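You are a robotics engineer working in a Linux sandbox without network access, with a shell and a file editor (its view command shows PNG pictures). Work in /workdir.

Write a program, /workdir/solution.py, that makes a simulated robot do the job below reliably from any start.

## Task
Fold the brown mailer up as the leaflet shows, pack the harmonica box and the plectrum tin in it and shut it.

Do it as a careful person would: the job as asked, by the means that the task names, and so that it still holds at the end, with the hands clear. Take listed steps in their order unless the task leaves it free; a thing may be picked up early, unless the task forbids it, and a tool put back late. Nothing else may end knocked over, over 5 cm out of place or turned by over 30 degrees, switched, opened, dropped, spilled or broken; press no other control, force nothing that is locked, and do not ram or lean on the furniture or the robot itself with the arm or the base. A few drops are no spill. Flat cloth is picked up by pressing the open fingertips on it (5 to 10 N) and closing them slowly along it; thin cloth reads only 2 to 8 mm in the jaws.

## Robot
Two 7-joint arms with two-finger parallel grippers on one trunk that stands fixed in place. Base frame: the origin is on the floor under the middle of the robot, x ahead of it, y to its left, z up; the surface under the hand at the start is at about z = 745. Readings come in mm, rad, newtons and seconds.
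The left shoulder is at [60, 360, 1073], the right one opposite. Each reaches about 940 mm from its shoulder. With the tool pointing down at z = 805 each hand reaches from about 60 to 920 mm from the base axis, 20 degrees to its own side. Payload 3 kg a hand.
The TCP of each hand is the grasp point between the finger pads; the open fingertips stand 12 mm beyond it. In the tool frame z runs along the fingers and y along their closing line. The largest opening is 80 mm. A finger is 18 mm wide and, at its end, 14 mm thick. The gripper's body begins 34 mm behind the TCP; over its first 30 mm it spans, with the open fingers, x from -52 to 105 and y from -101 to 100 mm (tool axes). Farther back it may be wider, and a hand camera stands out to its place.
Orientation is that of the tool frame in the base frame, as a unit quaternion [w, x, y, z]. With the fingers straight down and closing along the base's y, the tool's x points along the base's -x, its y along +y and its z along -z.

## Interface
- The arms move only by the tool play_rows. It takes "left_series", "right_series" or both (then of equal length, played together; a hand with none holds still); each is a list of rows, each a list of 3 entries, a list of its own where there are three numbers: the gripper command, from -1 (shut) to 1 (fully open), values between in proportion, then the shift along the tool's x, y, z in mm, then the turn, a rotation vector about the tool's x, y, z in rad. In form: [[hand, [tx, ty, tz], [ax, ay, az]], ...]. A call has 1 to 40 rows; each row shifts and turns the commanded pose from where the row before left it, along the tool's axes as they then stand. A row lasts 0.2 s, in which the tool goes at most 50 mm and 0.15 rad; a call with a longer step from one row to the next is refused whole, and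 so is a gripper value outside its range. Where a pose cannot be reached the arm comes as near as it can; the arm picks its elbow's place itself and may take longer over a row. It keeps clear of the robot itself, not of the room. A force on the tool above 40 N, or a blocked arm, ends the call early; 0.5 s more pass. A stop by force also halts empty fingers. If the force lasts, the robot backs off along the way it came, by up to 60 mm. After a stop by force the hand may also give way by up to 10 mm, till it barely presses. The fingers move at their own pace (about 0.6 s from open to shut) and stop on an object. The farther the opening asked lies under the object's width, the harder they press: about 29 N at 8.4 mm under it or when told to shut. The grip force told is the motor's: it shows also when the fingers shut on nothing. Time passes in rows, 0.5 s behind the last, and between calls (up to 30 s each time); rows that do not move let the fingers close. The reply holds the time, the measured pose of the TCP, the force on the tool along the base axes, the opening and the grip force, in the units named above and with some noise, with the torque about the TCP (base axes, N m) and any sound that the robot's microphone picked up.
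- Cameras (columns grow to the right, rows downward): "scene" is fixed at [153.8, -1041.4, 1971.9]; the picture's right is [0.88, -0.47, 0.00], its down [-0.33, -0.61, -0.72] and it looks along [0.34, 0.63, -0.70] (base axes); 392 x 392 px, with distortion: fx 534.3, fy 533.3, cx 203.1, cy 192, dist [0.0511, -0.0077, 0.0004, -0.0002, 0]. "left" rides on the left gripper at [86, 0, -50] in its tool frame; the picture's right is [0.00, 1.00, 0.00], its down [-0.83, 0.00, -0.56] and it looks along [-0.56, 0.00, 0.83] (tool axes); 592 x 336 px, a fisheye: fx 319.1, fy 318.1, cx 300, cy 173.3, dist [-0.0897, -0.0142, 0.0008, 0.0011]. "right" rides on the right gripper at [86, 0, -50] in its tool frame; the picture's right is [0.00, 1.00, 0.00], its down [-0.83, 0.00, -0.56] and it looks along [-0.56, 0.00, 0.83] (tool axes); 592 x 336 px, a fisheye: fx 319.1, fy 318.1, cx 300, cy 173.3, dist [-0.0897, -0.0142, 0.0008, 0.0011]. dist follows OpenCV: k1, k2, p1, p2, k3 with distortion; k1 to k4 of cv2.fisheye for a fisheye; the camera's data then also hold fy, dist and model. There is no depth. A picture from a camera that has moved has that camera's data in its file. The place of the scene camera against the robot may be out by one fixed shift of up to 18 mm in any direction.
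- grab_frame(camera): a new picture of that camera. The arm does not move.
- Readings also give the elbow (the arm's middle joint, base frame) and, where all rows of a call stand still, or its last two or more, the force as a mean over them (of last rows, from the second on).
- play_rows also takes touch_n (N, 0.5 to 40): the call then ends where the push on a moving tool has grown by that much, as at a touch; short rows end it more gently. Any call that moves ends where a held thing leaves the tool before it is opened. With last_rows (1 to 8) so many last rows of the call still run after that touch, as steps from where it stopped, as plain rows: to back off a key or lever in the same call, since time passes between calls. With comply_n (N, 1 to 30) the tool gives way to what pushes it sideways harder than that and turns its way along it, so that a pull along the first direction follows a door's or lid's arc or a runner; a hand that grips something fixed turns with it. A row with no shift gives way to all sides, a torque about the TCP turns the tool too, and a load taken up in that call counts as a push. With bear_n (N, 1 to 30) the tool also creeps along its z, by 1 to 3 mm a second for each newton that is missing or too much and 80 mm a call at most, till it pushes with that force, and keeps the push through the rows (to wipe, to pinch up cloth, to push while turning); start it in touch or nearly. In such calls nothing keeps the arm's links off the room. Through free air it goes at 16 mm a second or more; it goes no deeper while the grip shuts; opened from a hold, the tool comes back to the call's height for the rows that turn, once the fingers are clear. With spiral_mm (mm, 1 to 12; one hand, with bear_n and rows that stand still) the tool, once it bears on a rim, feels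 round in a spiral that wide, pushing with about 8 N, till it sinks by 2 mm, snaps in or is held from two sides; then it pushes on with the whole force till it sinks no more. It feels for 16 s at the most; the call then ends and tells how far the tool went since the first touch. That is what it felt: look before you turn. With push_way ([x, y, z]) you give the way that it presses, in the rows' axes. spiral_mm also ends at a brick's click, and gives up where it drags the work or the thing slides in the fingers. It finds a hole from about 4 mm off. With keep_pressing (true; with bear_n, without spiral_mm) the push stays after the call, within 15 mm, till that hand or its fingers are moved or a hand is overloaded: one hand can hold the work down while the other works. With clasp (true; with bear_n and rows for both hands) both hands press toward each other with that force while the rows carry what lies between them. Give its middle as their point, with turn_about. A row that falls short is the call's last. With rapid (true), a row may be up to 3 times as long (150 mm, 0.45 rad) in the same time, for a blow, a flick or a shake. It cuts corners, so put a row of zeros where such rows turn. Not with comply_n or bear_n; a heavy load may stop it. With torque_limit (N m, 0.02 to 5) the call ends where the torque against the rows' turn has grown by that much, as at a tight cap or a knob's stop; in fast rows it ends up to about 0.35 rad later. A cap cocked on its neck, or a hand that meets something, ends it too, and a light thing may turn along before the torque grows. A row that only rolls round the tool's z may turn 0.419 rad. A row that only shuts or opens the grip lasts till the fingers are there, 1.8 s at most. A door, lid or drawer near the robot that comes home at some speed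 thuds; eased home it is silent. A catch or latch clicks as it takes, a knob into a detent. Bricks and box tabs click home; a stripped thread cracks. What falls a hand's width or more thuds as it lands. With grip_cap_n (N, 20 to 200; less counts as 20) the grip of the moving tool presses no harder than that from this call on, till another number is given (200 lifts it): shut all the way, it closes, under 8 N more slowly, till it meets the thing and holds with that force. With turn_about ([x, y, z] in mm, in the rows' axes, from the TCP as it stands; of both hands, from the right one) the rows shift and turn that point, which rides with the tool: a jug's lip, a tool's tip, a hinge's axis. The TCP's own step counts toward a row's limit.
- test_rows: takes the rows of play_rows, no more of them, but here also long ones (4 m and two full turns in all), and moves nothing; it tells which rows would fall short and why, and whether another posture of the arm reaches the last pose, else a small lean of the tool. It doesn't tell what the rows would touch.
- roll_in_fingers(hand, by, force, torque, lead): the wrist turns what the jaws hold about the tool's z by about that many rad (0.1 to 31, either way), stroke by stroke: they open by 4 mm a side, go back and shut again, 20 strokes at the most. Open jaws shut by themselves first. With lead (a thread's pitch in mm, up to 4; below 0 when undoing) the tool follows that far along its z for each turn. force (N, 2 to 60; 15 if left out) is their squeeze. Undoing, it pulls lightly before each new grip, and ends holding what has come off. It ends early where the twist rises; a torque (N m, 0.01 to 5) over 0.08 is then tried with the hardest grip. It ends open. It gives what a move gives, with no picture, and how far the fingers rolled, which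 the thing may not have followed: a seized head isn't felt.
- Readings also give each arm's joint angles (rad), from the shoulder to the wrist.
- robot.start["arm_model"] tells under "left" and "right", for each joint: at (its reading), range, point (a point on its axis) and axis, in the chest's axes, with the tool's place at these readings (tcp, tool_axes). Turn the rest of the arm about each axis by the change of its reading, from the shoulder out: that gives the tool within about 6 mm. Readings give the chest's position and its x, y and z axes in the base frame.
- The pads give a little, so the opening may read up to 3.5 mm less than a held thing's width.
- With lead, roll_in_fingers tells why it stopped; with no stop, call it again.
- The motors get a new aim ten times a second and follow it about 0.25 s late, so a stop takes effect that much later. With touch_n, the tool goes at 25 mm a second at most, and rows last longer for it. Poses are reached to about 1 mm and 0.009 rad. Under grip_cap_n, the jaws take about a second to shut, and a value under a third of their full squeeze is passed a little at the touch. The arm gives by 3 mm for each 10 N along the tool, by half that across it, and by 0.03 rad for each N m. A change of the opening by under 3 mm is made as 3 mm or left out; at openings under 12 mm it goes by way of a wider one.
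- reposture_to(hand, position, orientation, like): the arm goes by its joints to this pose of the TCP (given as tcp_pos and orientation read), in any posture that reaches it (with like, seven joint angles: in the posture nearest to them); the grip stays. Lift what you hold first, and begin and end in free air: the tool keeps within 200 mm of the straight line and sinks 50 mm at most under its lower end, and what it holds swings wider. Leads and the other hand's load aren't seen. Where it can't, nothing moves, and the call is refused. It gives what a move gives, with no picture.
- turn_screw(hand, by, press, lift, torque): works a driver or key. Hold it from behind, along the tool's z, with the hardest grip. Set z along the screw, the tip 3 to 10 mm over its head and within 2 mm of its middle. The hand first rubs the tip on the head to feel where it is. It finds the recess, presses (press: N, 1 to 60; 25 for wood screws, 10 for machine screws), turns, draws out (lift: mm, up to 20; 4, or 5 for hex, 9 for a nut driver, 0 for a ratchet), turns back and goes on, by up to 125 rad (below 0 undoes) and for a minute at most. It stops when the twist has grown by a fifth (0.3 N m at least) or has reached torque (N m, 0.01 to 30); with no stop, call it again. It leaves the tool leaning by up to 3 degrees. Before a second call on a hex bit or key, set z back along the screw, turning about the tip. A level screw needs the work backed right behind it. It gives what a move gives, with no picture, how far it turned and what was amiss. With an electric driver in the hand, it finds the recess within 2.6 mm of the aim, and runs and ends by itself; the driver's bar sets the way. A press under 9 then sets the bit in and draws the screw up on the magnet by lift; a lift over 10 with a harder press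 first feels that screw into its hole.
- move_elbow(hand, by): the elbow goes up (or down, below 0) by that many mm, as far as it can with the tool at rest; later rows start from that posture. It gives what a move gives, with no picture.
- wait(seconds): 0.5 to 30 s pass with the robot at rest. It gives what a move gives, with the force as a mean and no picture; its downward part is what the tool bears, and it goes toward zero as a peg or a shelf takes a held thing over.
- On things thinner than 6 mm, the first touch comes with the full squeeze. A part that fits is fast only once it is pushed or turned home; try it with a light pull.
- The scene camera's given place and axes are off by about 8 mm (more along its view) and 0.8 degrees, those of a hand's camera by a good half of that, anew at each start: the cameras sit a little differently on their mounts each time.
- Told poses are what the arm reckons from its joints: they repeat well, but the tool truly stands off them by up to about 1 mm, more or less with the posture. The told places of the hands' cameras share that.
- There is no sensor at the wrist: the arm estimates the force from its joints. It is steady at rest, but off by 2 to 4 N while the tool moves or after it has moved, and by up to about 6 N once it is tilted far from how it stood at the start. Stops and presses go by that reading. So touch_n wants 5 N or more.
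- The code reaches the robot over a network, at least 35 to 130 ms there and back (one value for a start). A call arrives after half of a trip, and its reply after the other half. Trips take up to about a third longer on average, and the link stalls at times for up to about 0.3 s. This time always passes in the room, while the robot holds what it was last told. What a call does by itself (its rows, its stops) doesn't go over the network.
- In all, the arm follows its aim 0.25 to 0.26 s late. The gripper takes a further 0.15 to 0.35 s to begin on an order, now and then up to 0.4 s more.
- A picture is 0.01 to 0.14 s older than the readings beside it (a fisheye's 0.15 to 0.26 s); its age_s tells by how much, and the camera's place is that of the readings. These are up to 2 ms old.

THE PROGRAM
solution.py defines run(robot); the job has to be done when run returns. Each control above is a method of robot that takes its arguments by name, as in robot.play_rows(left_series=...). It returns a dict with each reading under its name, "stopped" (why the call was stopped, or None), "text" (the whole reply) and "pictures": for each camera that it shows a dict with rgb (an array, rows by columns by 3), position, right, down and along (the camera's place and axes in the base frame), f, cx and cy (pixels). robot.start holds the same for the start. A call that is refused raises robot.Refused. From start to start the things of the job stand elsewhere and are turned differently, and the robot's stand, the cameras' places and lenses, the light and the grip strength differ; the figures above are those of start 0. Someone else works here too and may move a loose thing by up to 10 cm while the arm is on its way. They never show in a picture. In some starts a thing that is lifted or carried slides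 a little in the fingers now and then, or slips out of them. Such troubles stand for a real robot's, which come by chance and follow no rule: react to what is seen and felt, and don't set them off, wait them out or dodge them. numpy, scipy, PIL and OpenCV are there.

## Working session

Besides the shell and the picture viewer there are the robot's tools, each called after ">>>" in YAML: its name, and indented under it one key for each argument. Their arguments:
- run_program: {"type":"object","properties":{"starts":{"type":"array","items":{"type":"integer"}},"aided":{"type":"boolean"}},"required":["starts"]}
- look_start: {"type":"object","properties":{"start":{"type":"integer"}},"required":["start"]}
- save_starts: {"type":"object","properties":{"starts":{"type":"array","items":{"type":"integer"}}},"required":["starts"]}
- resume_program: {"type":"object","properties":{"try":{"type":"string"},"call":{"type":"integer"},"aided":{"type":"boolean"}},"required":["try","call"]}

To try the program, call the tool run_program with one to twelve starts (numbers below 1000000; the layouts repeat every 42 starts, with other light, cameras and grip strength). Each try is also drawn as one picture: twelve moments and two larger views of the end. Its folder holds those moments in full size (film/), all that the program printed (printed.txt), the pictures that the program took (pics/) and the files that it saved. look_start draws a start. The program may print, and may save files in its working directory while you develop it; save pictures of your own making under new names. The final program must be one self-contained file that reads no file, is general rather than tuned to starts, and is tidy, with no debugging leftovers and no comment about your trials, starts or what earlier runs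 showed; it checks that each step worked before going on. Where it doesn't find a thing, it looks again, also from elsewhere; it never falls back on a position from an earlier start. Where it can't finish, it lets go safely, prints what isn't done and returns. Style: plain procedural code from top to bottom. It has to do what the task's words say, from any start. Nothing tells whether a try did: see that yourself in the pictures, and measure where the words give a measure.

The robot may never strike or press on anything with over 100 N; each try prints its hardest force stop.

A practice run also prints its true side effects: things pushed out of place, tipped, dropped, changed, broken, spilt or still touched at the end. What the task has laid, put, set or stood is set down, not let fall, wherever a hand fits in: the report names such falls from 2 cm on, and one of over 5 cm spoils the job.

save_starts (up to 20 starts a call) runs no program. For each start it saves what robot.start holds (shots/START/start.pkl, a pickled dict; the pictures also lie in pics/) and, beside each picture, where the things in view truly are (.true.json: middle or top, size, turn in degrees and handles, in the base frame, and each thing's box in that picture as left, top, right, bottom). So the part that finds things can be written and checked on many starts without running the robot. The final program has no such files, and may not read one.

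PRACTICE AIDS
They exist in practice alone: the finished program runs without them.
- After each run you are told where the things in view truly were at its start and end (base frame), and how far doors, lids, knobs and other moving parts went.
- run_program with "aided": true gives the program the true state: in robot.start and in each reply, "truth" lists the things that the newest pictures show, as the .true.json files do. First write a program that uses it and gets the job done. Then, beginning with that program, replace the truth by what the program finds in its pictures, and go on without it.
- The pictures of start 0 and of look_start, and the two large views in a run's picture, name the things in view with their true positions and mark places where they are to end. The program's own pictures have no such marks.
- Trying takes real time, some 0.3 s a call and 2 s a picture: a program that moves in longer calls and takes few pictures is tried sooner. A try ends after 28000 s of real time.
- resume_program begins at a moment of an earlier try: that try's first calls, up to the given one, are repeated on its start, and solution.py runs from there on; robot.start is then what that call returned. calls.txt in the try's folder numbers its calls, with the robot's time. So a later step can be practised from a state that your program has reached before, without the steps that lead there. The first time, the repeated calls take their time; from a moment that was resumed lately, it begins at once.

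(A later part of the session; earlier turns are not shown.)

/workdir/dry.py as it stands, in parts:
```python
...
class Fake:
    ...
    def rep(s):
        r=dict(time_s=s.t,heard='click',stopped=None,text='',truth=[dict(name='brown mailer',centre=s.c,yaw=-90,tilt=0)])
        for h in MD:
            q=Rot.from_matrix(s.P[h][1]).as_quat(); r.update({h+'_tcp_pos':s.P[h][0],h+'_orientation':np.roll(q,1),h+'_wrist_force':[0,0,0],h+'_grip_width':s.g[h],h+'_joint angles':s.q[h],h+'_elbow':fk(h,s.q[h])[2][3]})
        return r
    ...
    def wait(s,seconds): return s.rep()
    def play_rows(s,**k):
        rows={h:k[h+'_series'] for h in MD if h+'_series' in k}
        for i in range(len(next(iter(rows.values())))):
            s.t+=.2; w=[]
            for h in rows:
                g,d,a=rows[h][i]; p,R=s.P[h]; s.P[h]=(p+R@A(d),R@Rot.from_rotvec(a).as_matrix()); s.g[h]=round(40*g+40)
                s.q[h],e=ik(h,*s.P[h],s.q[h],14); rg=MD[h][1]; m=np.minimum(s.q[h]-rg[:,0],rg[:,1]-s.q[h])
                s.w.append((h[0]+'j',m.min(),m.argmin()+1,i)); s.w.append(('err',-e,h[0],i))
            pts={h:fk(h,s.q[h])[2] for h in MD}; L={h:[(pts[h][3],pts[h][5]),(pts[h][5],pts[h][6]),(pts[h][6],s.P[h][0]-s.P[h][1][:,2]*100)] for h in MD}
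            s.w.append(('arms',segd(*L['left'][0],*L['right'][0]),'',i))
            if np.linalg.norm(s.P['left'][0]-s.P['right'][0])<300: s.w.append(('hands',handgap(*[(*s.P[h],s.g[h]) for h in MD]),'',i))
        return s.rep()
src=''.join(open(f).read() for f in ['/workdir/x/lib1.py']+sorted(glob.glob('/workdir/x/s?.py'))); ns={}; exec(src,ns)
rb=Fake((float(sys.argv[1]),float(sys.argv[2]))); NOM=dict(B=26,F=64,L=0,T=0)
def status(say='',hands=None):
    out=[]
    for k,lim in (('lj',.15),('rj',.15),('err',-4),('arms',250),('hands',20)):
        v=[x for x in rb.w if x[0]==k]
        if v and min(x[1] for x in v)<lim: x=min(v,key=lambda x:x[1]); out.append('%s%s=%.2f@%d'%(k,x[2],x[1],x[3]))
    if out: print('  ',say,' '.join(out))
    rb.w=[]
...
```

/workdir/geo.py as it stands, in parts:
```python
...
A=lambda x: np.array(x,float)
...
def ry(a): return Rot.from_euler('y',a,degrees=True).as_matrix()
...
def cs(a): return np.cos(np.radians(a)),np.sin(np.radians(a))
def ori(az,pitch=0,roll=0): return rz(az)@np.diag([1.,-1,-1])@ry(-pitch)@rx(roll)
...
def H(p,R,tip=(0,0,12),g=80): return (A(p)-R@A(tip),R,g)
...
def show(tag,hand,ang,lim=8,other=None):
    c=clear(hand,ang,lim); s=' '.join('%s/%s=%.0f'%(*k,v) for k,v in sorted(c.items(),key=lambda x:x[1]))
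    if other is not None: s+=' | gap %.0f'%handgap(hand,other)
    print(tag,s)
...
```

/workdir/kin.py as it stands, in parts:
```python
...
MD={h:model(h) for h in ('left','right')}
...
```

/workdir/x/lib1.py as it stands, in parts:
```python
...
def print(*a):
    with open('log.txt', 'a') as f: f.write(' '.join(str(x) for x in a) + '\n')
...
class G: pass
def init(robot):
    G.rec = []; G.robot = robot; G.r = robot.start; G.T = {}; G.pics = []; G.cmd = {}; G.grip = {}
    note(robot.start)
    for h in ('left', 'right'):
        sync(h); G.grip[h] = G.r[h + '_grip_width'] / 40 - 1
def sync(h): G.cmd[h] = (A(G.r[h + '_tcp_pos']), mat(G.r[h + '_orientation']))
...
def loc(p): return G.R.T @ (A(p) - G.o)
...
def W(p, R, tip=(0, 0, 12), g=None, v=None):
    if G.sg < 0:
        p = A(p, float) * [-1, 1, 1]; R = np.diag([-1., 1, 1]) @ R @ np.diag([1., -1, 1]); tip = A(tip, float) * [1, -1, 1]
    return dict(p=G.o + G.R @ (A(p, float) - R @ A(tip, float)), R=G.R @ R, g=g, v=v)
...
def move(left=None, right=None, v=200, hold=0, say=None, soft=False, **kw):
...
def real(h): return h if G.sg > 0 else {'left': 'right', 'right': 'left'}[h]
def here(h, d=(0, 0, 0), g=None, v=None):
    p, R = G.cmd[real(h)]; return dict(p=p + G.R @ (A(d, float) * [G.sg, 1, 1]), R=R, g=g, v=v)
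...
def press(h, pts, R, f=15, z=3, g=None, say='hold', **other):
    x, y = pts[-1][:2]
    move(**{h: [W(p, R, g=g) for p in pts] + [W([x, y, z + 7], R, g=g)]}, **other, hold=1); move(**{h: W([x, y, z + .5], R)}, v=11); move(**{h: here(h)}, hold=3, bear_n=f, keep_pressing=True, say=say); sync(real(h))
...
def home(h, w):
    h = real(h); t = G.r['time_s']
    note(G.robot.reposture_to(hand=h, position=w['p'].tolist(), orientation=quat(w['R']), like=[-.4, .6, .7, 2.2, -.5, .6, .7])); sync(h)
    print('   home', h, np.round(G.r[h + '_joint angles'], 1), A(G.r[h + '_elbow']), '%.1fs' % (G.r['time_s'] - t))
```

>>> resume_program:
  try: "035_start198"
  call: 106
  aided: true

```text
start 198: the program ran to its end; ended at 279 s after 27 calls; force stops 0; side effects: band mailer front is still touched; picture: runs/036_start198/film.png
truly, at the start (base frame, mm): brown mailer middle [469.0, 6.0, 746.0], turned -92.0 degrees; harmonica box middle [598.0, 214.0, 756.0], turned -112.0 degrees; brown mailer inside top [473.0, 6.0, 748.0], turned -92.0 degrees; plectrum tin middle [643.0, -279.0, 754.0], turned -165.0 degrees; brown mailer right inner wall middle [462.0, -183.0, 746.0], turned to 0.0 degrees (shut 90.0, open 0.0); brown mailer left lid wing middle [647.0, 100.0, 746.0], turned to 0.0 degrees (shut 90.0, open 0.0); brown mailer right wall top middle [463.0, -149.0, 746.0], turned to -0.0 degrees (shut 90.0, open 0.0); brown mailer left back ear middle [559.0, 113.0, 746.0], turned to 0.0 degrees (shut 90.0, open 0.0); brown mailer right outer wall middle [465.0, -114.0, 746.0], turned to -0.0 degrees (shut 90.0, open 0.0); brown mailer left inner wall middle [475.0, 195.0, 746.0], turned to 0.0 degrees (shut 90.0, open 0.0); reel nut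 middle [390.0, -405.0, 752.0], turned -90.0 degrees; brown mailer left wall top middle [474.0, 161.0, 746.0], turned to 0.0 degrees (shut 90.0, open 0.0); reel table middle [465.0, -420.0, 752.0], turned -90.0 degrees; brown mailer right front ear middle [378.0, -101.0, 746.0], turned to -0.0 degrees (shut 90.0, open 0.0); brown mailer left outer wall middle [473.0, 126.0, 746.0], turned to -0.0 degrees (shut 90.0, open 0.0); brown mailer right back ear middle [552.0, -107.0, 746.0], turned to 0.0 degrees (shut 90.0, open 0.0)
truly, at the end (base frame, mm): brown mailer middle [469.0, 0.0, 747.0], turned -92.0 degrees; harmonica box middle [599.0, 212.0, 756.0], turned -110.0 degrees; brown mailer inside top [473.0, 0.0, 748.0], turned -92.0 degrees; plectrum tin middle [643.0, -279.0, 754.0], turned -165.0 degrees; brown mailer front wall middle [413.0, 2.0, 779.0], turned to 91.2 degrees (shut 90.0, open 0.0); brown mailer right outer wall middle [466.0, -89.0, 779.0], turned to 89.6 degrees (shut 90.0, open 0.0); brown mailer right wall top middle [466.0, -85.0, 810.0], turned to 84.3 degrees (shut 90.0, open 0.0); brown mailer back wall middle [526.0, -2.0, 778.0], turned to 89.3 degrees (shut 90.0, open 0.0); brown mailer left lid wing middle [528.0, 98.0, 865.0], turned to -0.5 degrees (shut 90.0, open 0.0); brown mailer right lid wing middle [520.0, -102.0, 865.0], turned to -0.0 degrees (shut 90.0, open 0.0); brown mailer lid middle [524.0, -2.0, 864.0], turned to 3.9 degrees (shut 90.0, open 0.0); brown mailer left front ear middle [439.0, 98.0, 777.0], turned to 60.9 degrees (shut 90.0, open 0.0); brown mailer left inner wall middle [476.0, 189.0, 747.0], turned to 0.1 degrees (shut 90.0, open 0.0); brown mailer left back ear middle [504.0, 84.0, 777.0],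 turned to 88.9 degrees (shut 90.0, open 0.0); brown mailer left wall top middle [475.0, 155.0, 747.0], turned to -0.0 degrees (shut 90.0, open 0.0); brown mailer left outer wall middle [473.0, 120.0, 747.0], turned to 0.1 degrees (shut 90.0, open 0.0)
truly, parts that move: brown mailer right inner wall turns from 90 (shut) to 0 (open) degrees: 0 at the start, 0 to 111.5 on the way, 95 at the end; brown mailer left lid wing turns from 90 (shut) to 0 (open) degrees: 0 at the start, -0.5 to 0 on the way, -0.5 at the end; brown mailer right wall top turns from 90 (shut) to 0 (open) degrees: -0 at the start, -0 to 90.5 on the way, 84.3 at the end; brown mailer left back ear turns from 90 (shut) to 0 (open) degrees: 0 at the start, 0 to 92.2 on the way, 88.9 at the end; brown mailer right outer wall turns from 90 (shut) to 0 (open) degrees: -0 at the start, -0 to 90.4 on the way, 89.6 at the end; brown mailer left inner wall turns from 90 (shut) to 0 (open) degrees: 0 at the start, 0 to 0.1 on the way, 0.1 at the end; brown mailer left wall top turns from 90 (shut) to 0 (open) degrees: 0 at the start, 0 to 0 on the way, -0 at the end; brown mailer right front ear turns from 90 (shut) to 0 (open) degrees: -0 at the start, -0 to -0 on the way, -0 at the end
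```

```bash
cd /workdir; ./lg
```

```text
== /workdir/runs/036_start198
0 235s tilt |l F0,-4,0 |r F2,1,2 > F=91 B=88 lfe=78 lbe=87 ro=90 rt=84 ri=95 L=6 M15,-1,0 y2 t0
1 236s under |l F-2,-3,2 >  M15,-1,1 y2 t0
2 238s down |r F1,-1,7 w2.9 >  M7,1,0 y-1 t0
3 239s up 45 |l F-1,-1,0 >  M7,1,1 y0 t0
4 241s up 90 |l F-1,-2,0 >  M7,1,1 y0 t0
#### end roll_up -1 t=241.3 F=91 B=88 lfe=78 lbe=87 ro=90 rt=84 ri=95 L=6 T=1
5 244s over 45 |l F-1,-3,1 > 
6 246s over 90 |l F-1,-1,0 > 
7 248s over 120 |l F-1,-3,12 e0,1,5 > 
8 250s over 135 |l F-2,0,1 elb250,-261 > 
9 251s close 34 |l F-1,0,0 elb241,-261 > 
10 253s close 26 |l F1,-1,0 elb241,-261 > lfe=75
11 254s close 18 |l F0,-1,-1 elb242,-261 > 
#### end roll_over -1 t=253.7 F=91 B=88 lfe=75 lbe=88 ro=90 rt=84 ri=95 L=4 T=1
12 256s lean |l F0,-1,0 elb235,-260 > lfe=69
13 257s pinch |l F2,-1,1 w7.0 elb238,-261 > lfe=71
   !! ['stopped in row 5 (left hand): the held thing left the tool; the commanded pose is now the measured o']
14 259s upright |l F0,-1,1 > lfe=69
15 262s palm |l F0,-1,1 > lfe=67
16 263s lean |l F1,-1,0 elb236,-260 > lfe=64 lbe=89
17 265s pinch |l F3,-2,3 w6.7 elb238,-261 > 
   !! ['stopped in row 5 (left hand): the held thing left the tool; the commanded pose is now the measured o']
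18 266s upright |l F2,-1,0 > 
19 269s palm |l F0,-9,21 e1,-1,9 > B=91
20 270s lean |l F0,-1,0 elb234,-261 > B=90 lfe=61 lbe=89
21 272s pinch |l F3,-1,1 w6.7 elb236,-261 > 
   !! ['stopped in row 5 (left hand): the held thing left the tool; the commanded pose is now the measured o']
22 273s upright |l F1,0,0 > 
23 276s palm |l F-2,-8,24 e2,0,10 > B=91 lbe=92 L=2
24 279s off |l F0,0,0 > B=89 lbe=89 L=4
STOP no click
```

```bash
cd /workdir; python3 - <<'E'
s=open('x/lib1.py').read()
s=s.replace("sync(h); G.grip[h] = G.r[h + '_grip_width'] / 40 - 1","sync(h); G.grip[h] = -1 if G.r[h + '_gripper_force'] > 12 else G.r[h + '_grip_width'] / 40 - 1")
open('x/lib1.py','w').write(s)
E
./go roll_up- roll_over- latch-
```

```text
(no output)
```

>>> resume_program:
  try: "035_start198"
  call: 106
  aided: true

```text
start 198: the program ran to its end; ended at 266 s after 18 calls; force stops 0; side effects: band mailer front is still touched; picture: runs/037_start198/film.png
truly, at the start (base frame, mm): brown mailer middle [469.0, 6.0, 746.0], turned -92.0 degrees; harmonica box middle [598.0, 214.0, 756.0], turned -112.0 degrees; brown mailer inside top [473.0, 6.0, 748.0], turned -92.0 degrees; plectrum tin middle [643.0, -279.0, 754.0], turned -165.0 degrees; brown mailer right inner wall middle [462.0, -183.0, 746.0], turned to 0.0 degrees (shut 90.0, open 0.0); brown mailer left lid wing middle [647.0, 100.0, 746.0], turned to 0.0 degrees (shut 90.0, open 0.0); brown mailer right wall top middle [463.0, -149.0, 746.0], turned to -0.0 degrees (shut 90.0, open 0.0); brown mailer left back ear middle [559.0, 113.0, 746.0], turned to 0.0 degrees (shut 90.0, open 0.0); brown mailer right outer wall middle [465.0, -114.0, 746.0], turned to -0.0 degrees (shut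 90.0, open 0.0); brown mailer left inner wall middle [475.0, 195.0, 746.0], turned to 0.0 degrees (shut 90.0, open 0.0); reel nut middle [390.0, -405.0, 752.0], turned -90.0 degrees; brown mailer left wall top middle [474.0, 161.0, 746.0], turned to 0.0 degrees (shut 90.0, open 0.0); reel table middle [465.0, -420.0, 752.0], turned -90.0 degrees; brown mailer right front ear middle [378.0, -101.0, 746.0], turned to -0.0 degrees (shut 90.0, open 0.0); brown mailer left outer wall middle [473.0, 126.0, 746.0], turned to -0.0 degrees (shut 90.0, open 0.0); brown mailer right back ear middle [552.0, -107.0, 746.0], turned to 0.0 degrees (shut 90.0, open 0.0)
truly, at the end (base frame, mm): brown mailer middle [470.0, 7.0, 747.0], turned -92.0 degrees; harmonica box middle [599.0, 212.0, 756.0], turned -110.0 degrees; brown mailer inside top [474.0, 6.0, 748.0], turned -92.0 degrees; plectrum tin middle [643.0, -279.0, 754.0], turned -165.0 degrees; brown mailer right inner wall middle [466.0, -75.0, 779.0], turned to 95.0 degrees (shut 90.0, open 0.0); brown mailer right outer wall middle [466.0, -82.0, 778.0], turned to 89.6 degrees (shut 90.0, open 0.0); brown mailer front wall middle [414.0, 9.0, 778.0], turned to 91.2 degrees (shut 90.0, open 0.0); brown mailer right wall top middle [466.0, -79.0, 810.0], turned to 84.3 degrees (shut 90.0, open 0.0); brown mailer right back ear middle [498.0, -80.0, 777.0], turned to 89.5 degrees (shut 90.0, open 0.0); brown mailer back wall middle [526.0, 4.0, 778.0], turned to 89.3 degrees (shut 90.0, open 0.0); brown mailer left lid wing middle [528.0, 104.0, 865.0], turned to -0.5 degrees (shut 90.0, open 0.0); brown mailer right lid wing middle [519.0, -96.0, 865.0], turned to -0.0 degrees (shut 90.0, open 0.0); brown mailer lid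 middle [524.0, 4.0, 864.0], turned to 4.1 degrees (shut 90.0, open 0.0); brown mailer left front ear middle [442.0, 93.0, 776.0], turned to 89.5 degrees (shut 90.0, open 0.0); brown mailer left inner wall middle [473.0, 88.0, 780.0], turned to 98.0 degrees (shut 90.0, open 0.0); brown mailer left wall top middle [473.0, 92.0, 810.0], turned to 81.2 degrees (shut 90.0, open 0.0)
truly, parts that move: brown mailer right inner wall turns from 90 (shut) to 0 (open) degrees: 0 at the start, 0 to 95 on the way, 95 at the end; brown mailer left lid wing turns from 90 (shut) to 0 (open) degrees: 0 at the start, -0.5 to 0 on the way, -0.5 at the end; brown mailer right wall top turns from 90 (shut) to 0 (open) degrees: -0 at the start, -0 to 84.3 on the way, 84.3 at the end; brown mailer left back ear turns from 90 (shut) to 0 (open) degrees: 0 at the start, 0 to 90 on the way, 89.6 at the end; brown mailer right outer wall turns from 90 (shut) to 0 (open) degrees: -0 at the start, -0 to 89.6 on the way, 89.6 at the end; brown mailer left inner wall turns from 90 (shut) to 0 (open) degrees: 0 at the start, -0.4 to 109.4 on the way, 98 at the end; brown mailer left wall top turns from 90 (shut) to 0 (open) degrees: 0 at the start, -0.6 to 99.5 on the way, 81.2 at the end; brown mailer right front ear turns from 90 (shut) to 0 (open) degrees: -0 at the start, -0 to -0 on the way, -0 at the end
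```

```bash
cd /workdir; ./lg
```

```text
== /workdir/runs/037_start198
0 235s tilt |l F0,-3,0 |r F1,1,6 w2.9 > F=91 B=88 lfe=78 lbe=87 rbe=90 ro=90 rt=84 ri=95 L=6 M3,1,22 y0 t14
1 236s under |l F-3,-3,1 > lo=-3 M3,1,22 y0 t14
2 238s down |r F5,-3,6 w2.9 > lo=10 lt=11 li=10
3 239s up 45 |l F-1,-2,0 > lfe=86 lo=35 M0,2,1 y0 t0
4 241s up 90 |l F-1,-2,0 > lfe=89 lbe=89 lo=85 lt=7 li=6
#### end roll_up -1 t=241.3 F=91 B=88 lfe=89 lbe=89 rbe=90 lo=85 lt=7 li=6 ro=90 rt=84 ri=95 L=6
5 244s over 45 |l F-2,-1,2 > lo=90 lt=30 li=14
6 246s over 90 |l F-2,-2,2 > lt=75 li=11
7 248s over 120 |l F0,-2,2 elb255,-260 > lt=99 li=14
8 249s over 135 |l F0,-2,1 elb244,-260 > li=32
9 251s close 34 |l F1,-1,3 elb234,-260 > li=46
10 252s close 26 |l F1,-1,2 elb235,-260 > li=56
11 253s close 18 |l F3,-2,2 w21.8 elb236,-260 > lt=98 li=64
#### end roll_over -1 t=253.1 F=91 B=88 lfe=90 lbe=89 rbe=90 lo=89 lt=98 li=64 ro=90 rt=84 ri=95 L=6
12 256s lean |l F5,-1,4 e2,1,2 elb227,-260 > 
13 258s pinch |l F1,-4,11 e1,1,3 w13.2 elb229,-260 > lt=72 li=108
14 260s upright |l F-2,-3,11 e-1,1,3 w9.4 > lt=71 li=109
   !! ['heard: click, click']
15 263s palm |l F-1,-3,17 e-1,2,6 w9.6 elb258,-261 > lt=81 li=99
16 266s off |l F0,-1,0 > L=4
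#### end latch -1 t=265.7 F=91 B=89 lfe=90 lbe=90 rbe=90 lo=90 lt=81 li=98 ro=90 rt=84 ri=95 L=4
```

```bash
cd /workdir
tail -3 runs/037_start198/calls.txt
cat > x/s3.py <<'E'
def wing():
    R = ori(0, 70); Y0 = 55; Z = 102
    def P(e, d=40, off=0, v=None):
        c, s = cs(e); n = A([-s, -c, 0]); V = A([[x, y, 12] for x in (-8.8, 8.8) for y in (40, 53.2)]) @ R.T; h = V @ n; k = np.average(V, 0, np.exp((h - h.max()) / 2))
        p = A([77 + d * c, Y0 - d * s, 0]) - k + n * (k @ n - h.max() - 1.5 - off); p[2] = Z + 4
        return W(p, R, (0, 0, 0), g=80, v=v)
    def Q(y, g, x=55, v=None): return W([x, y, Z], R, g=g, v=v)
    move(right=[W([240, 60, 170], ori(-45, 35)), P(0, 100, 22), P(0, 36, 22)], say='behind')
    move(right=[P(e, d, v=90) for e, d in ((0, 36), (20, 38), (40, 40), (60, 40), (80, 40))], hold=1, say='wing 80')
    move(right=[P(e, d, v=90) for e, d in ((100, 40), (115, 38), (130, 33))], hold=1, say='wing 130')
    move(right=[Q(62, 60), Q(57, 40), Q(54, 20)], v=20, hold=2, say='closing')
    move(right=Q(53.5, 0), hold=4, say='pinch')
    move(right=[Q(53.5, 60), Q(53.6, 60, v=.2), Q(60, 80, 110, 80), Q(40, 80, 200)], say='wing off')
def top_hold(**other):
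    R = ori(0, -70); tip = (-8.8, 0, 12)
    def P(x, z, v=None): return W([x, -10, z], R, tip, g=60, v=v)
    move([P(-190, 120), P(-86.5, 85), P(-86.5, 72, 60)], hold=1, **other); move(P(-86.5, 67), v=11)
    way = G.cmd[real('left')][1].T @ [0, 0, -1.]
    move(here('left'), hold=3, bear_n=18, keep_pressing=True, push_way=way.tolist(), say='top hold'); sync(real('left'))
def turn_top():
    home('left', W([-260, 0, 180], ori(-90))); move([W([-240, -10, 170], ori(-90) ), W([-220, -10, 150], ry(-35) @ ori(-45))]); top_hold()
E
cat > /tmp/c.py <<'E'
import sys; sys.path.insert(0,'/workdir')
from geo import *
base=dict(F=91,B=89,L=4,ro=90,rt=90,ri=90,lo=90,lt=90,li=90,rfe=90,rbe=90,lfe=90,lbe=90)
R=ori(0,70)
show('pinch',H([55,53.5,102],R,g=6),dict(base,rw=178),8)
show('130',H([55,69,102],R,g=80),dict(base,rw=130),8)
show('top',H([-86.5,-10,66.5],ori(0,-70),(-8.8,0,12),60),dict(base,lw=90),10)
print(np.round(ori(0,-70),2))
E
python3 /tmp/c.py; python3 dry.py 470 7 free_f hold_f2- wing- turn_top free_f- wing 2>&1 | tail -22
```

```text
122 260.5 s play_rows
123 262.7 s play_rows
124 265.7 s play_rows
pinch tip-/L=-1 fl-/L=-1 fl-/rw=-1 tip-/rw=-1 tip+/rw=2 fl+/rw=3 fl+/L=3 tip+/L=3 ba-/L=4 ba-/rw=5 ba+/rw=5 ba+/L=5
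130 tip+/rw=-1
top tip+/lt=-0 tip-/lt=-0 tip+/lo=2 tip-/lo=2 tip-/lw=2 tip+/F=3 tip+/li=4 tip-/li=4 tip-/lbe=5 tip+/lfe=6
[[ 0.34  0.    0.94]
 [ 0.   -1.    0.  ]
 [ 0.94  0.   -0.34]]
Traceback (most recent call last):
  File "/workdir/dry.py", line 42, in <module>
    ns['init'](rb)
    ~~~~~~~~~~^^^^
  File "<string>", line 21, in init
KeyError: 'left_gripper_force'
```

```bash
cd /workdir; sed -i "s/h+'_grip_width':s.g\[h\],/h+'_grip_width':s.g[h],h+'_gripper_force':0,/" dry.py; python3 dry.py 470 7 free_f hold_f2- wing- turn_top free_f- wing 2>&1 | tail -22
```

```text
free_f
hold_f2-
   home left [-0.9 -0.2  1.1  2.7  0.3  0.6 -0. ] [ 104.   300.4 1390.9] 0.0s
   home right [-0.8 -0.3  1.1  2.6  0.4  0.7 -0. ] [  75.2 -275.4 1387.9] 0.0s
wing-
turn_top
   home left [-0.8 -0.3  1.   2.6  0.4  0.7 -0.1] [  74.4  274.2 1387.6] 0.0s
free_f-
wing
   behind rj2=0.12@15
```

```bash
cd /workdir; python3 - <<'E'
s=open('dry.py').read()
s=s.replace("            if np.linalg.norm(s.P['left'][0]","            s.w.append(('armz',min(pts[h][k][2] for h in MD for k in (5,6))-745,'',i))\n            if np.linalg.norm(s.P['left'][0]").replace("('hands',20))","('hands',20),('armz',160))")
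open('dry.py','w').write(s)
E
python3 dry.py 470 7 free_f hold_f2- wing- turn_top free_f- wing 2>&1 | tail -22; ./go wing- turn_top free_f- wing
```

```text
   grip armz=137.30@0
   F92 armz=137.55@0
wing-
   behind armz=137.74@0
   wing 80 armz=137.74@0
   wing 130 armz=137.74@0
   closing armz=137.74@0
   pinch armz=137.74@0
   wing off armz=137.74@0
turn_top
   home left [-0.8 -0.3  1.   2.6  0.4  0.7 -0.1] [  74.4  274.2 1387.6] 0.0s
   top hold armz=113.63@1
free_f-
   F free armz=113.63@0
   end armz=113.63@0
wing
   behind rj2=0.12@15 armz=113.63@0
   wing 80 armz=113.63@0
   wing 130 armz=113.63@0
   closing armz=113.63@0
   pinch armz=113.63@0
   wing off armz=113.63@0
```

```bash
cd /workdir; sed -i "s/for k in (5,6))-745/for k in (5,))-745/" dry.py; python3 dry.py 470 7 free_f hold_f2- wing- turn_top 2>&1 | tail -3
```

```text
wing-
turn_top
   home left [-0.8 -0.3  1.   2.6  0.4  0.7 -0.1] [  74.4  274.2 1387.6] 0.0s
```

>>> resume_program:
  try: "037_start198"
  call: 124
  aided: true

```text
start 198: the program ran to its end; ended at 315 s after 19 calls; force stops 0; side effects: band mailer left roll is still touched; picture: runs/038_start198/film.png
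truly, at the start (base frame, mm): brown mailer middle [469.0, 6.0, 746.0], turned -92.0 degrees; harmonica box middle [598.0, 214.0, 756.0], turned -112.0 degrees; brown mailer inside top [473.0, 6.0, 748.0], turned -92.0 degrees; plectrum tin middle [643.0, -279.0, 754.0], turned -165.0 degrees; brown mailer right inner wall middle [462.0, -183.0, 746.0], turned to 0.0 degrees (shut 90.0, open 0.0); brown mailer left lid wing middle [647.0, 100.0, 746.0], turned to 0.0 degrees (shut 90.0, open 0.0); brown mailer right wall top middle [463.0, -149.0, 746.0], turned to -0.0 degrees (shut 90.0, open 0.0); brown mailer left back ear middle [559.0, 113.0, 746.0], turned to 0.0 degrees (shut 90.0, open 0.0); brown mailer right outer wall middle [465.0, -114.0, 746.0], turned to -0.0 degrees (shut 90.0, open 0.0); brown mailer left inner wall middle [475.0, 195.0, 746.0], turned to 0.0 degrees (shut 90.0, open 0.0); reel nut middle [390.0, -405.0, 752.0], turned -90.0 degrees; brown mailer left wall top middle [474.0, 161.0, 746.0], turned to 0.0 degrees (shut 90.0, open 0.0); reel table middle [465.0, -420.0, 752.0], turned -90.0 degrees; brown mailer right front ear middle [378.0, -101.0, 746.0], turned to -0.0 degrees (shut 90.0, open 0.0); brown mailer left outer wall middle [473.0, 126.0, 746.0], turned to -0.0 degrees (shut 90.0, open 0.0); brown mailer right back ear middle [552.0, -107.0, 746.0], turned to 0.0 degrees (shut 90.0, open 0.0)
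truly, at the end (base frame, mm): brown mailer middle [469.0, 5.0, 746.0], turned -93.0 degrees; harmonica box middle [599.0, 212.0, 756.0], turned -110.0 degrees; brown mailer inside top [473.0, 5.0, 748.0], turned -93.0 degrees; plectrum tin middle [643.0, -279.0, 754.0], turned -165.0 degrees; brown mailer left wall top middle [473.0, 90.0, 810.0], turned to 81.3 degrees (shut 90.0, open 0.0); brown mailer left outer wall middle [473.0, 93.0, 778.0], turned to 90.4 degrees (shut 90.0, open 0.0); brown mailer left inner wall middle [473.0, 86.0, 779.0], turned to 98.0 degrees (shut 90.0, open 0.0); brown mailer left front ear middle [442.0, 92.0, 776.0], turned to 90.0 degrees (shut 90.0, open 0.0); brown mailer left lid wing middle [504.0, 79.0, 864.0], turned to 93.4 degrees (shut 90.0, open 0.0); brown mailer left back ear middle [505.0, 89.0, 777.0], turned to 90.0 degrees (shut 90.0, open 0.0); brown mailer front wall middle [413.0, 8.0, 778.0], turned to 90.6 degrees (shut 90.0, open 0.0); brown mailer lid middle [524.0, 3.0, 864.0], turned to 2.9 degrees (shut 90.0, open 0.0); brown mailer back wall middle [526.0, 2.0, 778.0], turned to 89.3 degrees (shut 90.0, open 0.0); brown mailer right lid wing middle [497.0, -72.0, 864.0], turned to 93.4 degrees (shut 90.0, open 0.0); brown mailer right wall top middle [464.0, -80.0, 810.0], turned to 84.3 degrees (shut 90.0, open 0.0); brown mailer right back ear middle [496.0, -81.0, 777.0], turned to 89.5 degrees (shut 90.0, open 0.0)
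truly, parts that move: brown mailer right inner wall turns from 90 (shut) to 0 (open) degrees: 0 at the start, 0 to 95 on the way, 95 at the end; brown mailer left lid wing turns from 90 (shut) to 0 (open) degrees: 0 at the start, -0.5 to 172 on the way, 93.4 at the end; brown mailer right wall top turns from 90 (shut) to 0 (open) degrees: -0 at the start, -0 to 84.3 on the way, 84.3 at the end; brown mailer left back ear turns from 90 (shut) to 0 (open) degrees: 0 at the start, 0 to 90.2 on the way, 90 at the end; brown mailer right outer wall turns from 90 (shut) to 0 (open) degrees: -0 at the start, -0 to 89.6 on the way, 89.6 at the end; brown mailer left inner wall turns from 90 (shut) to 0 (open) degrees: 0 at the start, -0.4 to 109.4 on the way, 98 at the end; brown mailer left wall top turns from 90 (shut) to 0 (open) degrees: 0 at the start, -0.6 to 99.5 on the way, 81.3 at the end; brown mailer right front ear turns from 90 (shut) to 0 (open) degrees: -0 at the start, -0 to -0 on the way, -0 at the end
```

```bash
cd /workdir; ./lg
```

```text
== /workdir/runs/038_start198
0 270s behind |l F0,-1,-1 > F=91 B=89 lfe=90 lbe=90 rbe=90 lt=81 li=98 ro=90 rt=84 ri=95 L=4
1 272s wing 80 |l F-2,-1,-4 > B=91 lo=90 L=9 lw=76 M-2,-1,3 y1 t1
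2 274s wing 130 |l F-3,-3,-1 > B=89 L=3 lw=124 M0,1,2 y-1 t1
3 276s closing |l F-2,-3,-2 w18.5 > L=1 lw=147 M0,1,2 y-1 t1
4 278s pinch |l F-4,-2,-1 w5.5 > B=90 lw=172 M0,-1,2 y0 t1
5 281s wing off |l F0,-3,-1 > L=4 lw=94
#### end wing -1 t=281.4 F=91 B=90 lfe=90 lbe=90 rbe=90 lo=90 lt=81 li=98 ro=90 rt=84 ri=95 L=4 lw=94
   home left [ 0.1 -0.1  0.1  2.6  0.   0.7  0.2] [  98.8  347.  1397. ] 4.7s
6 294s top hold |l F-2,-4,19 > 
#### end turn_top 1 t=294.4 F=91 B=90 lfe=90 lbe=90 rbe=90 lo=90 lt=81 li=98 ro=90 rt=84 ri=95 L=4 lw=93
7 296s F free |r F0,1,0 > 
#### end free_f -1 t=299.8 F=91 B=90 lfe=90 lbe=90 rbe=90 lo=90 lt=81 li=98 ro=90 rt=84 ri=95 L=4 lw=93
8 304s behind |r F4,1,2 > 
9 306s wing 80 |r F6,1,2 > L=8 rw=72 M1,-2,3 y-1 t2
10 307s wing 130 |r F4,0,2 > L=2 rw=132
11 310s closing |r F3,0,1 > L=-2 rw=149
12 312s pinch |r F4,1,3 w5.5 > L=1 rw=172
13 315s wing off |r F2,0,2 > L=3 rw=93
#### end wing 1 t=315.1 F=91 B=89 lfe=90 lbe=90 rbe=90 lo=90 lt=81 li=98 ro=90 rt=84 ri=95 L=3 lw=93 rw=93
```

```bash
cd /workdir
tail -1 runs/038_start198/calls.txt
cat >> x/s3.py <<'E'
def tuck():
    R = ori(0)
    def P(l, g=None, up=0, v=None):
        c, s = cs(l); return W([0, np.interp(l, [-3, 30], [57, 61]) + 109.5 * s, 65 + 109.5 * c + 36 + up], R, (0, 0, 0), g=g, v=v)
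    move(right=[W([200, 40, 260], ori(0, 20)), P(-3, 50, 60), P(-3, 50, v=100)], hold=1, say='at tuck')
    move(right=P(-3, 0), hold=4, say='grip')
    for ls in ((10, 25, 40), (55, 70, 85), (100, 108)): move(right=[P(l, v=110) for l in ls], hold=1, say='back %d' % ls[-1])
    move(right=[P(l, v=130) for l in (95, 80, 65, 55)], hold=1, say='rest')
    move(right=P(55, 40), hold=3); move(right=P(55, 40, 60), say='off')
def fetch(name, width, z):
    t = G.T[name]; c = loc(t['centre']) * [G.sg, 1, 1]; az = ((t['yaw'] - G.yaw) * G.sg + 160) % 180 - 160; R = ori(az); print(name, c, az, t['size'])
    move(right=[W([200, 100, 230], ori(-20)), W([c[0], c[1], 120], R, g=80), W([c[0], c[1], 40], R), W([c[0], c[1], z], R, v=80)], hold=1)
    move(right=here('right', g=width - 8), hold=4, say='has it')
    move(right=[W([c[0], c[1], 120], R), W([190, 0, 130], ori(az / 2))], say='lifted')
def item(name): t = G.T[name]; print('   ', name, loc(t['centre']), (t['yaw'] - G.yaw + 90) % 180 - 90, t['tilt'])
def tin():
    fetch('plectrum tin', 51, 8); R = ori(0)
    move(right=[W([0, 2, 110], R), W([0, 2, 60], R, v=100)], say='over'); move(right=W([0, 2, 22], R), v=40, hold=1, say='down'); item('plectrum tin')
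    move(right=here('right', g=55), hold=4, say='let go'); item('plectrum tin')
    Q = ori(0, 0, -7)
    def P(y, z, v=None): return W([0, y, z], Q, (0, -53.2, 12), g=80, v=v)
    move(right=[W([0, 2, 75], R, v=100), P(-35, 75), P(-35, 30, 100), P(-35, 17, 40)], hold=1, say='before')
    move(right=P(3, 15), v=40, hold=1, say='pushed'); item('plectrum tin')
    move(right=[P(-8, 18, 60), P(-8, 100), W([240, -10, 170], ori(-30))], say='off')
def free_top():
    move([here('left', (0, 0, 0)), here('left', (-20, 0, 25), v=80), W([-220, -10, 150], ry(-35) @ ori(-45)), W([-260, -10, 170], ori(-90))], say='free')
def harmonica():
    fetch('harmonica box', 34, 10); R = ori(0, 0, -3)
    move(right=[W([0, -14, 110], R), W([0, -14, 60], R, v=100)], say='over'); move(right=[W([0, -14, 40], R), W([0, -19, 26], R)], v=30, hold=1, say='down'); item('harmonica box')
    move(right=here('right', g=38), hold=4, say='let go'); item('harmonica box')
    move(right=[W([0, -14, 45], R, v=60), W([0, -14, 110], R), W([240, -10, 170], ori(-30))], say='off'); item('harmonica box'); item('plectrum tin')
E
python3 - <<'E'
s=open('/workdir/dry.py').read()
s=s.replace("truth=[dict(name='brown mailer',centre=s.c,yaw=-90,tilt=0)]","truth=[dict(name='brown mailer',centre=s.c,yaw=-90,tilt=0),dict(name='plectrum tin',centre=[643,-279,754],yaw=-165,tilt=0,size=0),dict(name='harmonica box',centre=[599,212,756],yaw=-110,tilt=0,size=0)]")
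open('/workdir/dry.py','w').write(s)
E
python3 dry.py 470 7 free_f turn_top wing tuck tin turn_top- free_top harmonica- 2>&1 | tail -32
```

```text
143 315.1 s play_rows
free_f
turn_top
   home left [-0.8 -0.3  1.   2.6  0.4  0.7 -0.1] [  74.4  274.2 1387.6] 0.0s
wing
tuck
tin
plectrum tin [286. 173.   9.] -75 0
    plectrum tin [286. 173.   9.] -75 0
    plectrum tin [286. 173.   9.] -75 0
    plectrum tin [286. 173.   9.] -75 0
turn_top-
   home right [-0.8 -0.3  1.1  2.6  0.4  0.7 -0. ] [  75.2 -275.4 1387.9] 0.0s
free_top
harmonica-
harmonica box [205. 129.  11.] -160 0
    harmonica box [-205.  129.   11.] -20 0
    harmonica box [-205.  129.   11.] -20 0
    harmonica box [-205.  129.   11.] -20 0
    plectrum tin [286. 173.   9.] -75 0
```

```bash
cd /workdir; ./go tuck tin turn_top- free_top harmonica-
```

```text
(no output)
```

>>> resume_program:
  try: "038_start198"
  call: 143
  aided: true

```text
start 198: the program ran to its end; ended at 389 s after 30 calls; force stops 0; side effects: band mailer right roll is still touched; picture: runs/039_start198/film.png
truly, at the start (base frame, mm): brown mailer middle [469.0, 6.0, 746.0], turned -92.0 degrees; harmonica box middle [598.0, 214.0, 756.0], turned -112.0 degrees; brown mailer inside top [473.0, 6.0, 748.0], turned -92.0 degrees; plectrum tin middle [643.0, -279.0, 754.0], turned -165.0 degrees; brown mailer right inner wall middle [462.0, -183.0, 746.0], turned to 0.0 degrees (shut 90.0, open 0.0); brown mailer left lid wing middle [647.0, 100.0, 746.0], turned to 0.0 degrees (shut 90.0, open 0.0); brown mailer right wall top middle [463.0, -149.0, 746.0], turned to -0.0 degrees (shut 90.0, open 0.0); brown mailer left back ear middle [559.0, 113.0, 746.0], turned to 0.0 degrees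 (shut 90.0, open 0.0); brown mailer right outer wall middle [465.0, -114.0, 746.0], turned to -0.0 degrees (shut 90.0, open 0.0); brown mailer left inner wall middle [475.0, 195.0, 746.0], turned to 0.0 degrees (shut 90.0, open 0.0); reel nut middle [390.0, -405.0, 752.0], turned -90.0 degrees; brown mailer left wall top middle [474.0, 161.0, 746.0], turned to 0.0 degrees (shut 90.0, open 0.0); reel table middle [465.0, -420.0, 752.0], turned -90.0 degrees; brown mailer right front ear middle [378.0, -101.0, 746.0], turned to -0.0 degrees (shut 90.0, open 0.0); brown mailer left outer wall middle [473.0, 126.0, 746.0], turned to -0.0 degrees (shut 90.0, open 0.0); brown mailer right back ear middle [552.0, -107.0, 746.0], turned to 0.0 degrees (shut 90.0, open 0.0)
truly, at the end (base frame, mm): brown mailer middle [469.0, 6.0, 746.0], turned -92.0 degrees; harmonica box middle [452.0, 6.0, 759.0], turned -93.0 degrees; brown mailer inside top [473.0, 5.0, 748.0], turned -92.0 degrees; plectrum tin middle [498.0, 4.0, 757.0], turned -92.0 degrees; brown mailer right wall top middle [465.0, -79.0, 810.0], turned to 84.4 degrees (shut 90.0, open 0.0); brown mailer right outer wall middle [465.0, -83.0, 778.0], turned to 90.4 degrees (shut 90.0, open 0.0); brown mailer right inner wall middle [465.0, -75.0, 779.0], turned to 95.0 degrees (shut 90.0, open 0.0); brown mailer right back ear middle [497.0, -81.0, 777.0], turned to 90.0 degrees (shut 90.0, open 0.0); brown mailer right lid wing middle [556.0, -74.0, 860.0], turned to 93.4 degrees (shut 90.0, open 0.0); brown mailer front wall middle [412.0, 8.0, 778.0], turned to 89.2 degrees (shut 90.0, open 0.0); brown mailer back wall middle [526.0, 3.0, 778.0], turned to 89.1 degrees (shut 90.0, open 0.0); brown mailer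 lid middle [572.0, 1.0, 840.0], turned to -55.3 degrees (shut 90.0, open 0.0); brown mailer left wall top middle [472.0, 91.0, 810.0], turned to 81.3 degrees (shut 90.0, open 0.0); brown mailer left inner wall middle [472.0, 87.0, 780.0], turned to 97.9 degrees (shut 90.0, open 0.0); brown mailer left front ear middle [440.0, 92.0, 777.0], turned to 89.5 degrees (shut 90.0, open 0.0); brown mailer left outer wall middle [472.0, 94.0, 778.0], turned to 89.6 degrees (shut 90.0, open 0.0)
truly, parts that move: brown mailer right inner wall turns from 90 (shut) to 0 (open) degrees: 0 at the start, 0 to 95 on the way, 95 at the end; brown mailer left lid wing turns from 90 (shut) to 0 (open) degrees: 0 at the start, -0.5 to 172 on the way, 93.3 at the end; brown mailer right wall top turns from 90 (shut) to 0 (open) degrees: -0 at the start, -0 to 84.4 on the way, 84.4 at the end; brown mailer left back ear turns from 90 (shut) to 0 (open) degrees: 0 at the start, 0 to 0 on the way, 0 at the end; brown mailer right outer wall turns from 90 (shut) to 0 (open) degrees: -0 at the start, -0 to 90.4 on the way, 90.4 at the end; brown mailer left inner wall turns from 90 (shut) to 0 (open) degrees: 0 at the start, 0 to 98 on the way, 97.9 at the end; brown mailer left wall top turns from 90 (shut) to 0 (open) degrees: 0 at the start, 0 to 81.3 on the way, 81.3 at the end; brown mailer right front ear turns from 90 (shut) to 0 (open) degrees: -0 at the start, -0 to -0 on the way, -0 at the end
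```

```bash
cd /workdir; ./lg
```

```text
== /workdir/runs/039_start198
0 319s at tuck |r F1,0,0 > F=91 B=89 lfe=90 rbe=90 lo=90 lt=81 li=98 ro=90 rt=84 ri=95 L=3 lw=93 rw=93
1 321s grip |r F2,0,1 w2.9 > T=-2
2 323s back 40 |r F-1,-1,4 w2.9 > B=85 L=-34 T=37
3 325s back 85 |r F0,-2,2 w2.9 > L=-80 T=83
4 327s back 108 |r F-2,-1,4 w2.9 > L=-104 T=106
5 329s rest |r F0,-2,-1 e0,0,-3 w2.9 > L=-54 T=55
6 332s off |r F0,1,2 > B=89 T=53
#### end tuck 1 t=331.5 F=91 B=89 lfe=90 rbe=90 lo=90 lt=81 li=98 ro=90 rt=84 ri=95 L=-54 lw=93 rw=93 T=53
plectrum tin [274.5 189.6   9. ] -72.0 [79.0, 51.0, 19.0]
7 338s has it |r F1,-1,2 w50.4 > 
8 340s lifted |r F0,0,0 w50.4 > 
9 343s over |r F0,-1,1 w50.4 > 
10 344s down |r F-1,1,3 w50.4 > L=-86
    plectrum tin [-0.2  4.  23. ] 0.0 0
11 346s let go |r F1,-1,2 > 
    plectrum tin [-0.2  4.  12. ] 0.0 0
12 349s before |r F0,0,1 > L=-55
13 351s pushed |r F2,-3,1 > 
    plectrum tin [ 0.4 31.1 12. ] 0.0 0
14 355s off |r F1,0,0 > 
#### end tin 1 t=354.6 F=91 B=89 lfe=90 rbe=90 lo=90 lt=81 li=98 ro=90 rt=84 ri=95 L=-55 lw=93 rw=93 T=52
   home right [ 0.2 -0.2  0.   2.7  0.   0.7  0.3] [  81.8 -352.8 1399. ] 2.1s
15 366s top hold |r F4,-4,20 > 
#### end turn_top -1 t=365.8 F=90 B=89 lfe=90 rbe=90 lo=90 lt=81 li=98 ro=90 rt=84 ri=95 L=-55 lw=93 rw=93 T=52
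16 370s free |l F0,0,0 e1,-3,-4 > 
#### end free_top 1 t=370.4 F=90 B=89 lfe=90 rbe=90 lo=90 lt=81 li=98 ro=90 rt=84 ri=95 L=-55 lw=93 rw=93 T=52
harmonica box [213.5 119.   11. ] 17.0 [105.0, 34.0, 22.0]
17 377s has it |l F-1,-2,0 e0,-1,-3 w33.1 > 
18 379s lifted |l F1,-1,0 e2,-3,-5 w33.1 > 
19 382s over |l F0,0,-1 e1,-2,-7 w33.1 > 
20 384s down |l F-4,1,20 e0,2,2 w33.1 > L=-74
    harmonica box [ -0.1 -17.   32. ] 0.0 3
21 386s let go |l F0,-1,3 e0,2,3 > F=89 L=-68
    harmonica box [ -0.1 -17.   14. ] 0.0 0
22 389s off |l F0,-2,1 e1,-3,-4 > L=-55
    harmonica box [ -0.1 -17.   14. ] 0.0 0
    plectrum tin [-0.5 29.  12. ] 1.0 0
#### end harmonica -1 t=389.2 F=89 B=89 lfe=90 rbe=90 lo=90 lt=81 li=98 ro=90 rt=84 ri=95 L=-55 lw=93 rw=93 T=52
```

```bash
cd /workdir
tail -1 runs/039_start198/calls.txt
cat >> x/s3.py <<'E'
def lid_pose(L, T, rho, a=43, off=0, v=None, rear=1):
    apex = A([0, 56.5 - 109.5 * cs(L)[1], 65 + 109.5 * cs(L)[0]]); c, s = cs(L + T); u = A([0, -s, c]); n = A([0, c, s]); R = ori(0, 0, -rho)
    h = (A([[0, 0, 0], [0, 13.2, 0]]) @ R.T) @ n; p = apex + a * u - R @ [0, 6.6, 0] + n * (1.5 + off + h.mean() - h.min())
    m = A([0, *cs(L)]); g = 80 if L < 25 else min(80, (1.5 + rear - m @ (p - apex)) / cs(L + rho)[0])
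    return W(p, R, (0, g / 2, 12), g=g, v=v)
def shut():
    sync(real('right')); R = ori(0, 0, -25)
    move(right=[W([150, 120, 260], ori(0)), W([0, 235, 230], R, g=80), lid_pose(-60, 52, 25, off=12)], say='behind')
    for q in (((-55, 52, 25), (-40, 58, 25), (-25, 62, 25), (-10, 66, 25)), ((5, 70, 22), (18, 76, 18)), ((30, 84, 10), (40, 94, 0)), ((48, 105, -8), (54, 112, -12)), ((60, 113, -15), (67, 111, -15))):
        move(right=[lid_pose(*k, v=80) for k in q], hold=1, say='L%d T%d' % q[-1][:2])
    g = 40 * G.grip[real('right')] + 40; R = ori(0, 0, 15)
    def P(L, r, v=None): c, s = cs(L); return W([0, 56.5 - r * s + 1.5 * c, 65 + r * c + 1.5 * s], R, (0, -g / 2, 12), v=v)
    r = 56.5 + 63 - g * cs(15)[0]; print(g, r)
    move(right=[P(69, r + 4, 30), P(75, r + 3, 40)], hold=1, say='L75')
    for L in (83, 90, 92): move(right=P(L, r, 25), hold=1, say='L%d' % L)
    move(right=[P(88, r, 10), P(80, r, 20)], hold=2, say='ease'); move(right=[here('right', (0, -5, 70)), W([240, -10, 200], ori(-30))], say='off'); wait(3); status('later')
E
cat > /tmp/c.py <<'E'
import sys; sys.path.insert(0,'/workdir')
from geo import *
import geo
ns={}; exec(open('/workdir/x/lib1.py').read()+open('/workdir/x/s3.py').read(),ns); G=ns['G']; G.o=np.zeros(3); G.R=np.eye(3)
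base=dict(F=90,B=89,ro=90,rt=90,ri=90,lo=90,lt=90,li=90,rfe=90,rbe=90,lfe=90,lbe=90,lw=93,rw=93)
hold=H([-86.5,-10,66.5],ori(0,-70),(-8.8,0,12),60)
for k in ((-55, 52, 25), (-40, 58, 25), (-25, 62, 25), (-10, 66, 25),(5, 70, 22), (18, 76, 18),(30, 84, 10), (40, 94, 0),(48, 105, -8), (54, 112, -12),(60, 113, -15), (67, 111, -15)):
    w=ns['lid_pose'](*k); show('%s g%.0f'%(k,w['g']),(w['p'],w['R'],w['g']),dict(base,L=k[0]+1,T=k[1]),6,hold)
E
python3 /tmp/c.py;  python3 dry.py 470 7 turn_top- shut- 2>&1 | tail -32
```

```text
173 389.2 s play_rows
(-55, 52, 25) g80 tip+/T=-1 | gap 140
(-40, 58, 25) g80 tip+/T=-1 | gap 126
(-25, 62, 25) g80 tip+/T=-1 | gap 108
(-10, 66, 25) g80 tip+/T=-1 | gap 91
(5, 70, 22) g80 tip+/T=-0 | gap 69
(18, 76, 18) g80 tip+/T=0 | gap 50
(30, 84, 10) g52 tip-/L=0 tip+/T=0 | gap 45
(40, 94, 0) g53 tip-/L=0 tip+/T=1 | gap 44
(48, 105, -8) g53 tip-/L=0 tip+/T=1 | gap 44
(54, 112, -12) g54 tip-/L=0 tip+/T=1 | gap 44
(60, 113, -15) g57 tip-/L=0 tip+/T=1 | gap 45
(67, 111, -15) g67 tip+/F=0 tip-/L=1 tip+/T=1 | gap 48
turn_top-
   home right [-0.8 -0.3  1.1  2.6  0.4  0.7 -0. ] [  75.2 -275.4 1387.9] 0.0s
shut-
   behind errl=-31.09@16
   L-10 T66 lj4=0.02@1 errl=-291.45@6
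   L18 T76 lj4=0.02@0 errl=-268.88@0 arms=241.24@4
   L40 T94 lj4=0.02@0 errl=-231.87@0 arms=239.60@2
   L54 T112 lj4=0.02@0 errl=-248.47@3
   L67 T111 lj4=0.02@0 errl=-261.14@2
67.21229996824204 54.57790361638709
   L75 lj4=0.02@0 errl=-259.73@0
   L83 lj4=0.02@0 errl=-257.54@1
   L90 lj4=0.02@0 errl=-256.55@0
   L92 lj4=0.02@0 errl=-254.65@0 arms=247.03@1
   ease lj4=0.02@0 errl=-251.39@0 arms=201.38@5
   off lj4=0.02@0 errl=-275.41@8 arms=179.91@1
```

```bash
cd /workdir; python3 - <<'E'
s=open('x/s3.py').read()
s=s.replace("R = ori(0, 0, -25)\n","R = ori(0, 0, -5)\n").replace("[W([150, 120, 260], ori(0)), W([0, 235, 230], R, g=80), lid_pose(-60, 52, 25, off=12)]","[W([170, 140, 210], ori(0), g=80), W([0, 220, 205], R), lid_pose(-58, 52, 5, off=10)]")
s=s.replace("((-55, 52, 25), (-40, 58, 25), (-25, 62, 25), (-10, 66, 25)), ((5, 70, 22), (18, 76, 18))","((-55, 52, 5), (-40, 58, 10), (-25, 62, 15), (-10, 66, 18)), ((5, 70, 18), (18, 76, 15))").replace("a=43","a=42").replace("(67, 111, -15)","(66, 111, -15)")
s=s.replace("r = 56.5 + 63 - g * cs(15)[0]; print(g, r)","r = (56.5 + 64 - g * cs(15)[0]) / cs(70)[1]; print(g, r)").replace("P(69, r + 4, 30), P(75, r + 3, 40)","P(68, r + 3, 30), P(75, r, 40)")
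open('x/s3.py','w').write(s)
E
python3 dry.py 470 7 turn_top- shut- 2>&1 | tail -32; ./go shut-
```

```text
turn_top-
   home right [-0.8 -0.3  1.1  2.6  0.4  0.7 -0. ] [  75.2 -275.4 1387.9] 0.0s
shut-
64.1070618020746 62.33669613035356
```

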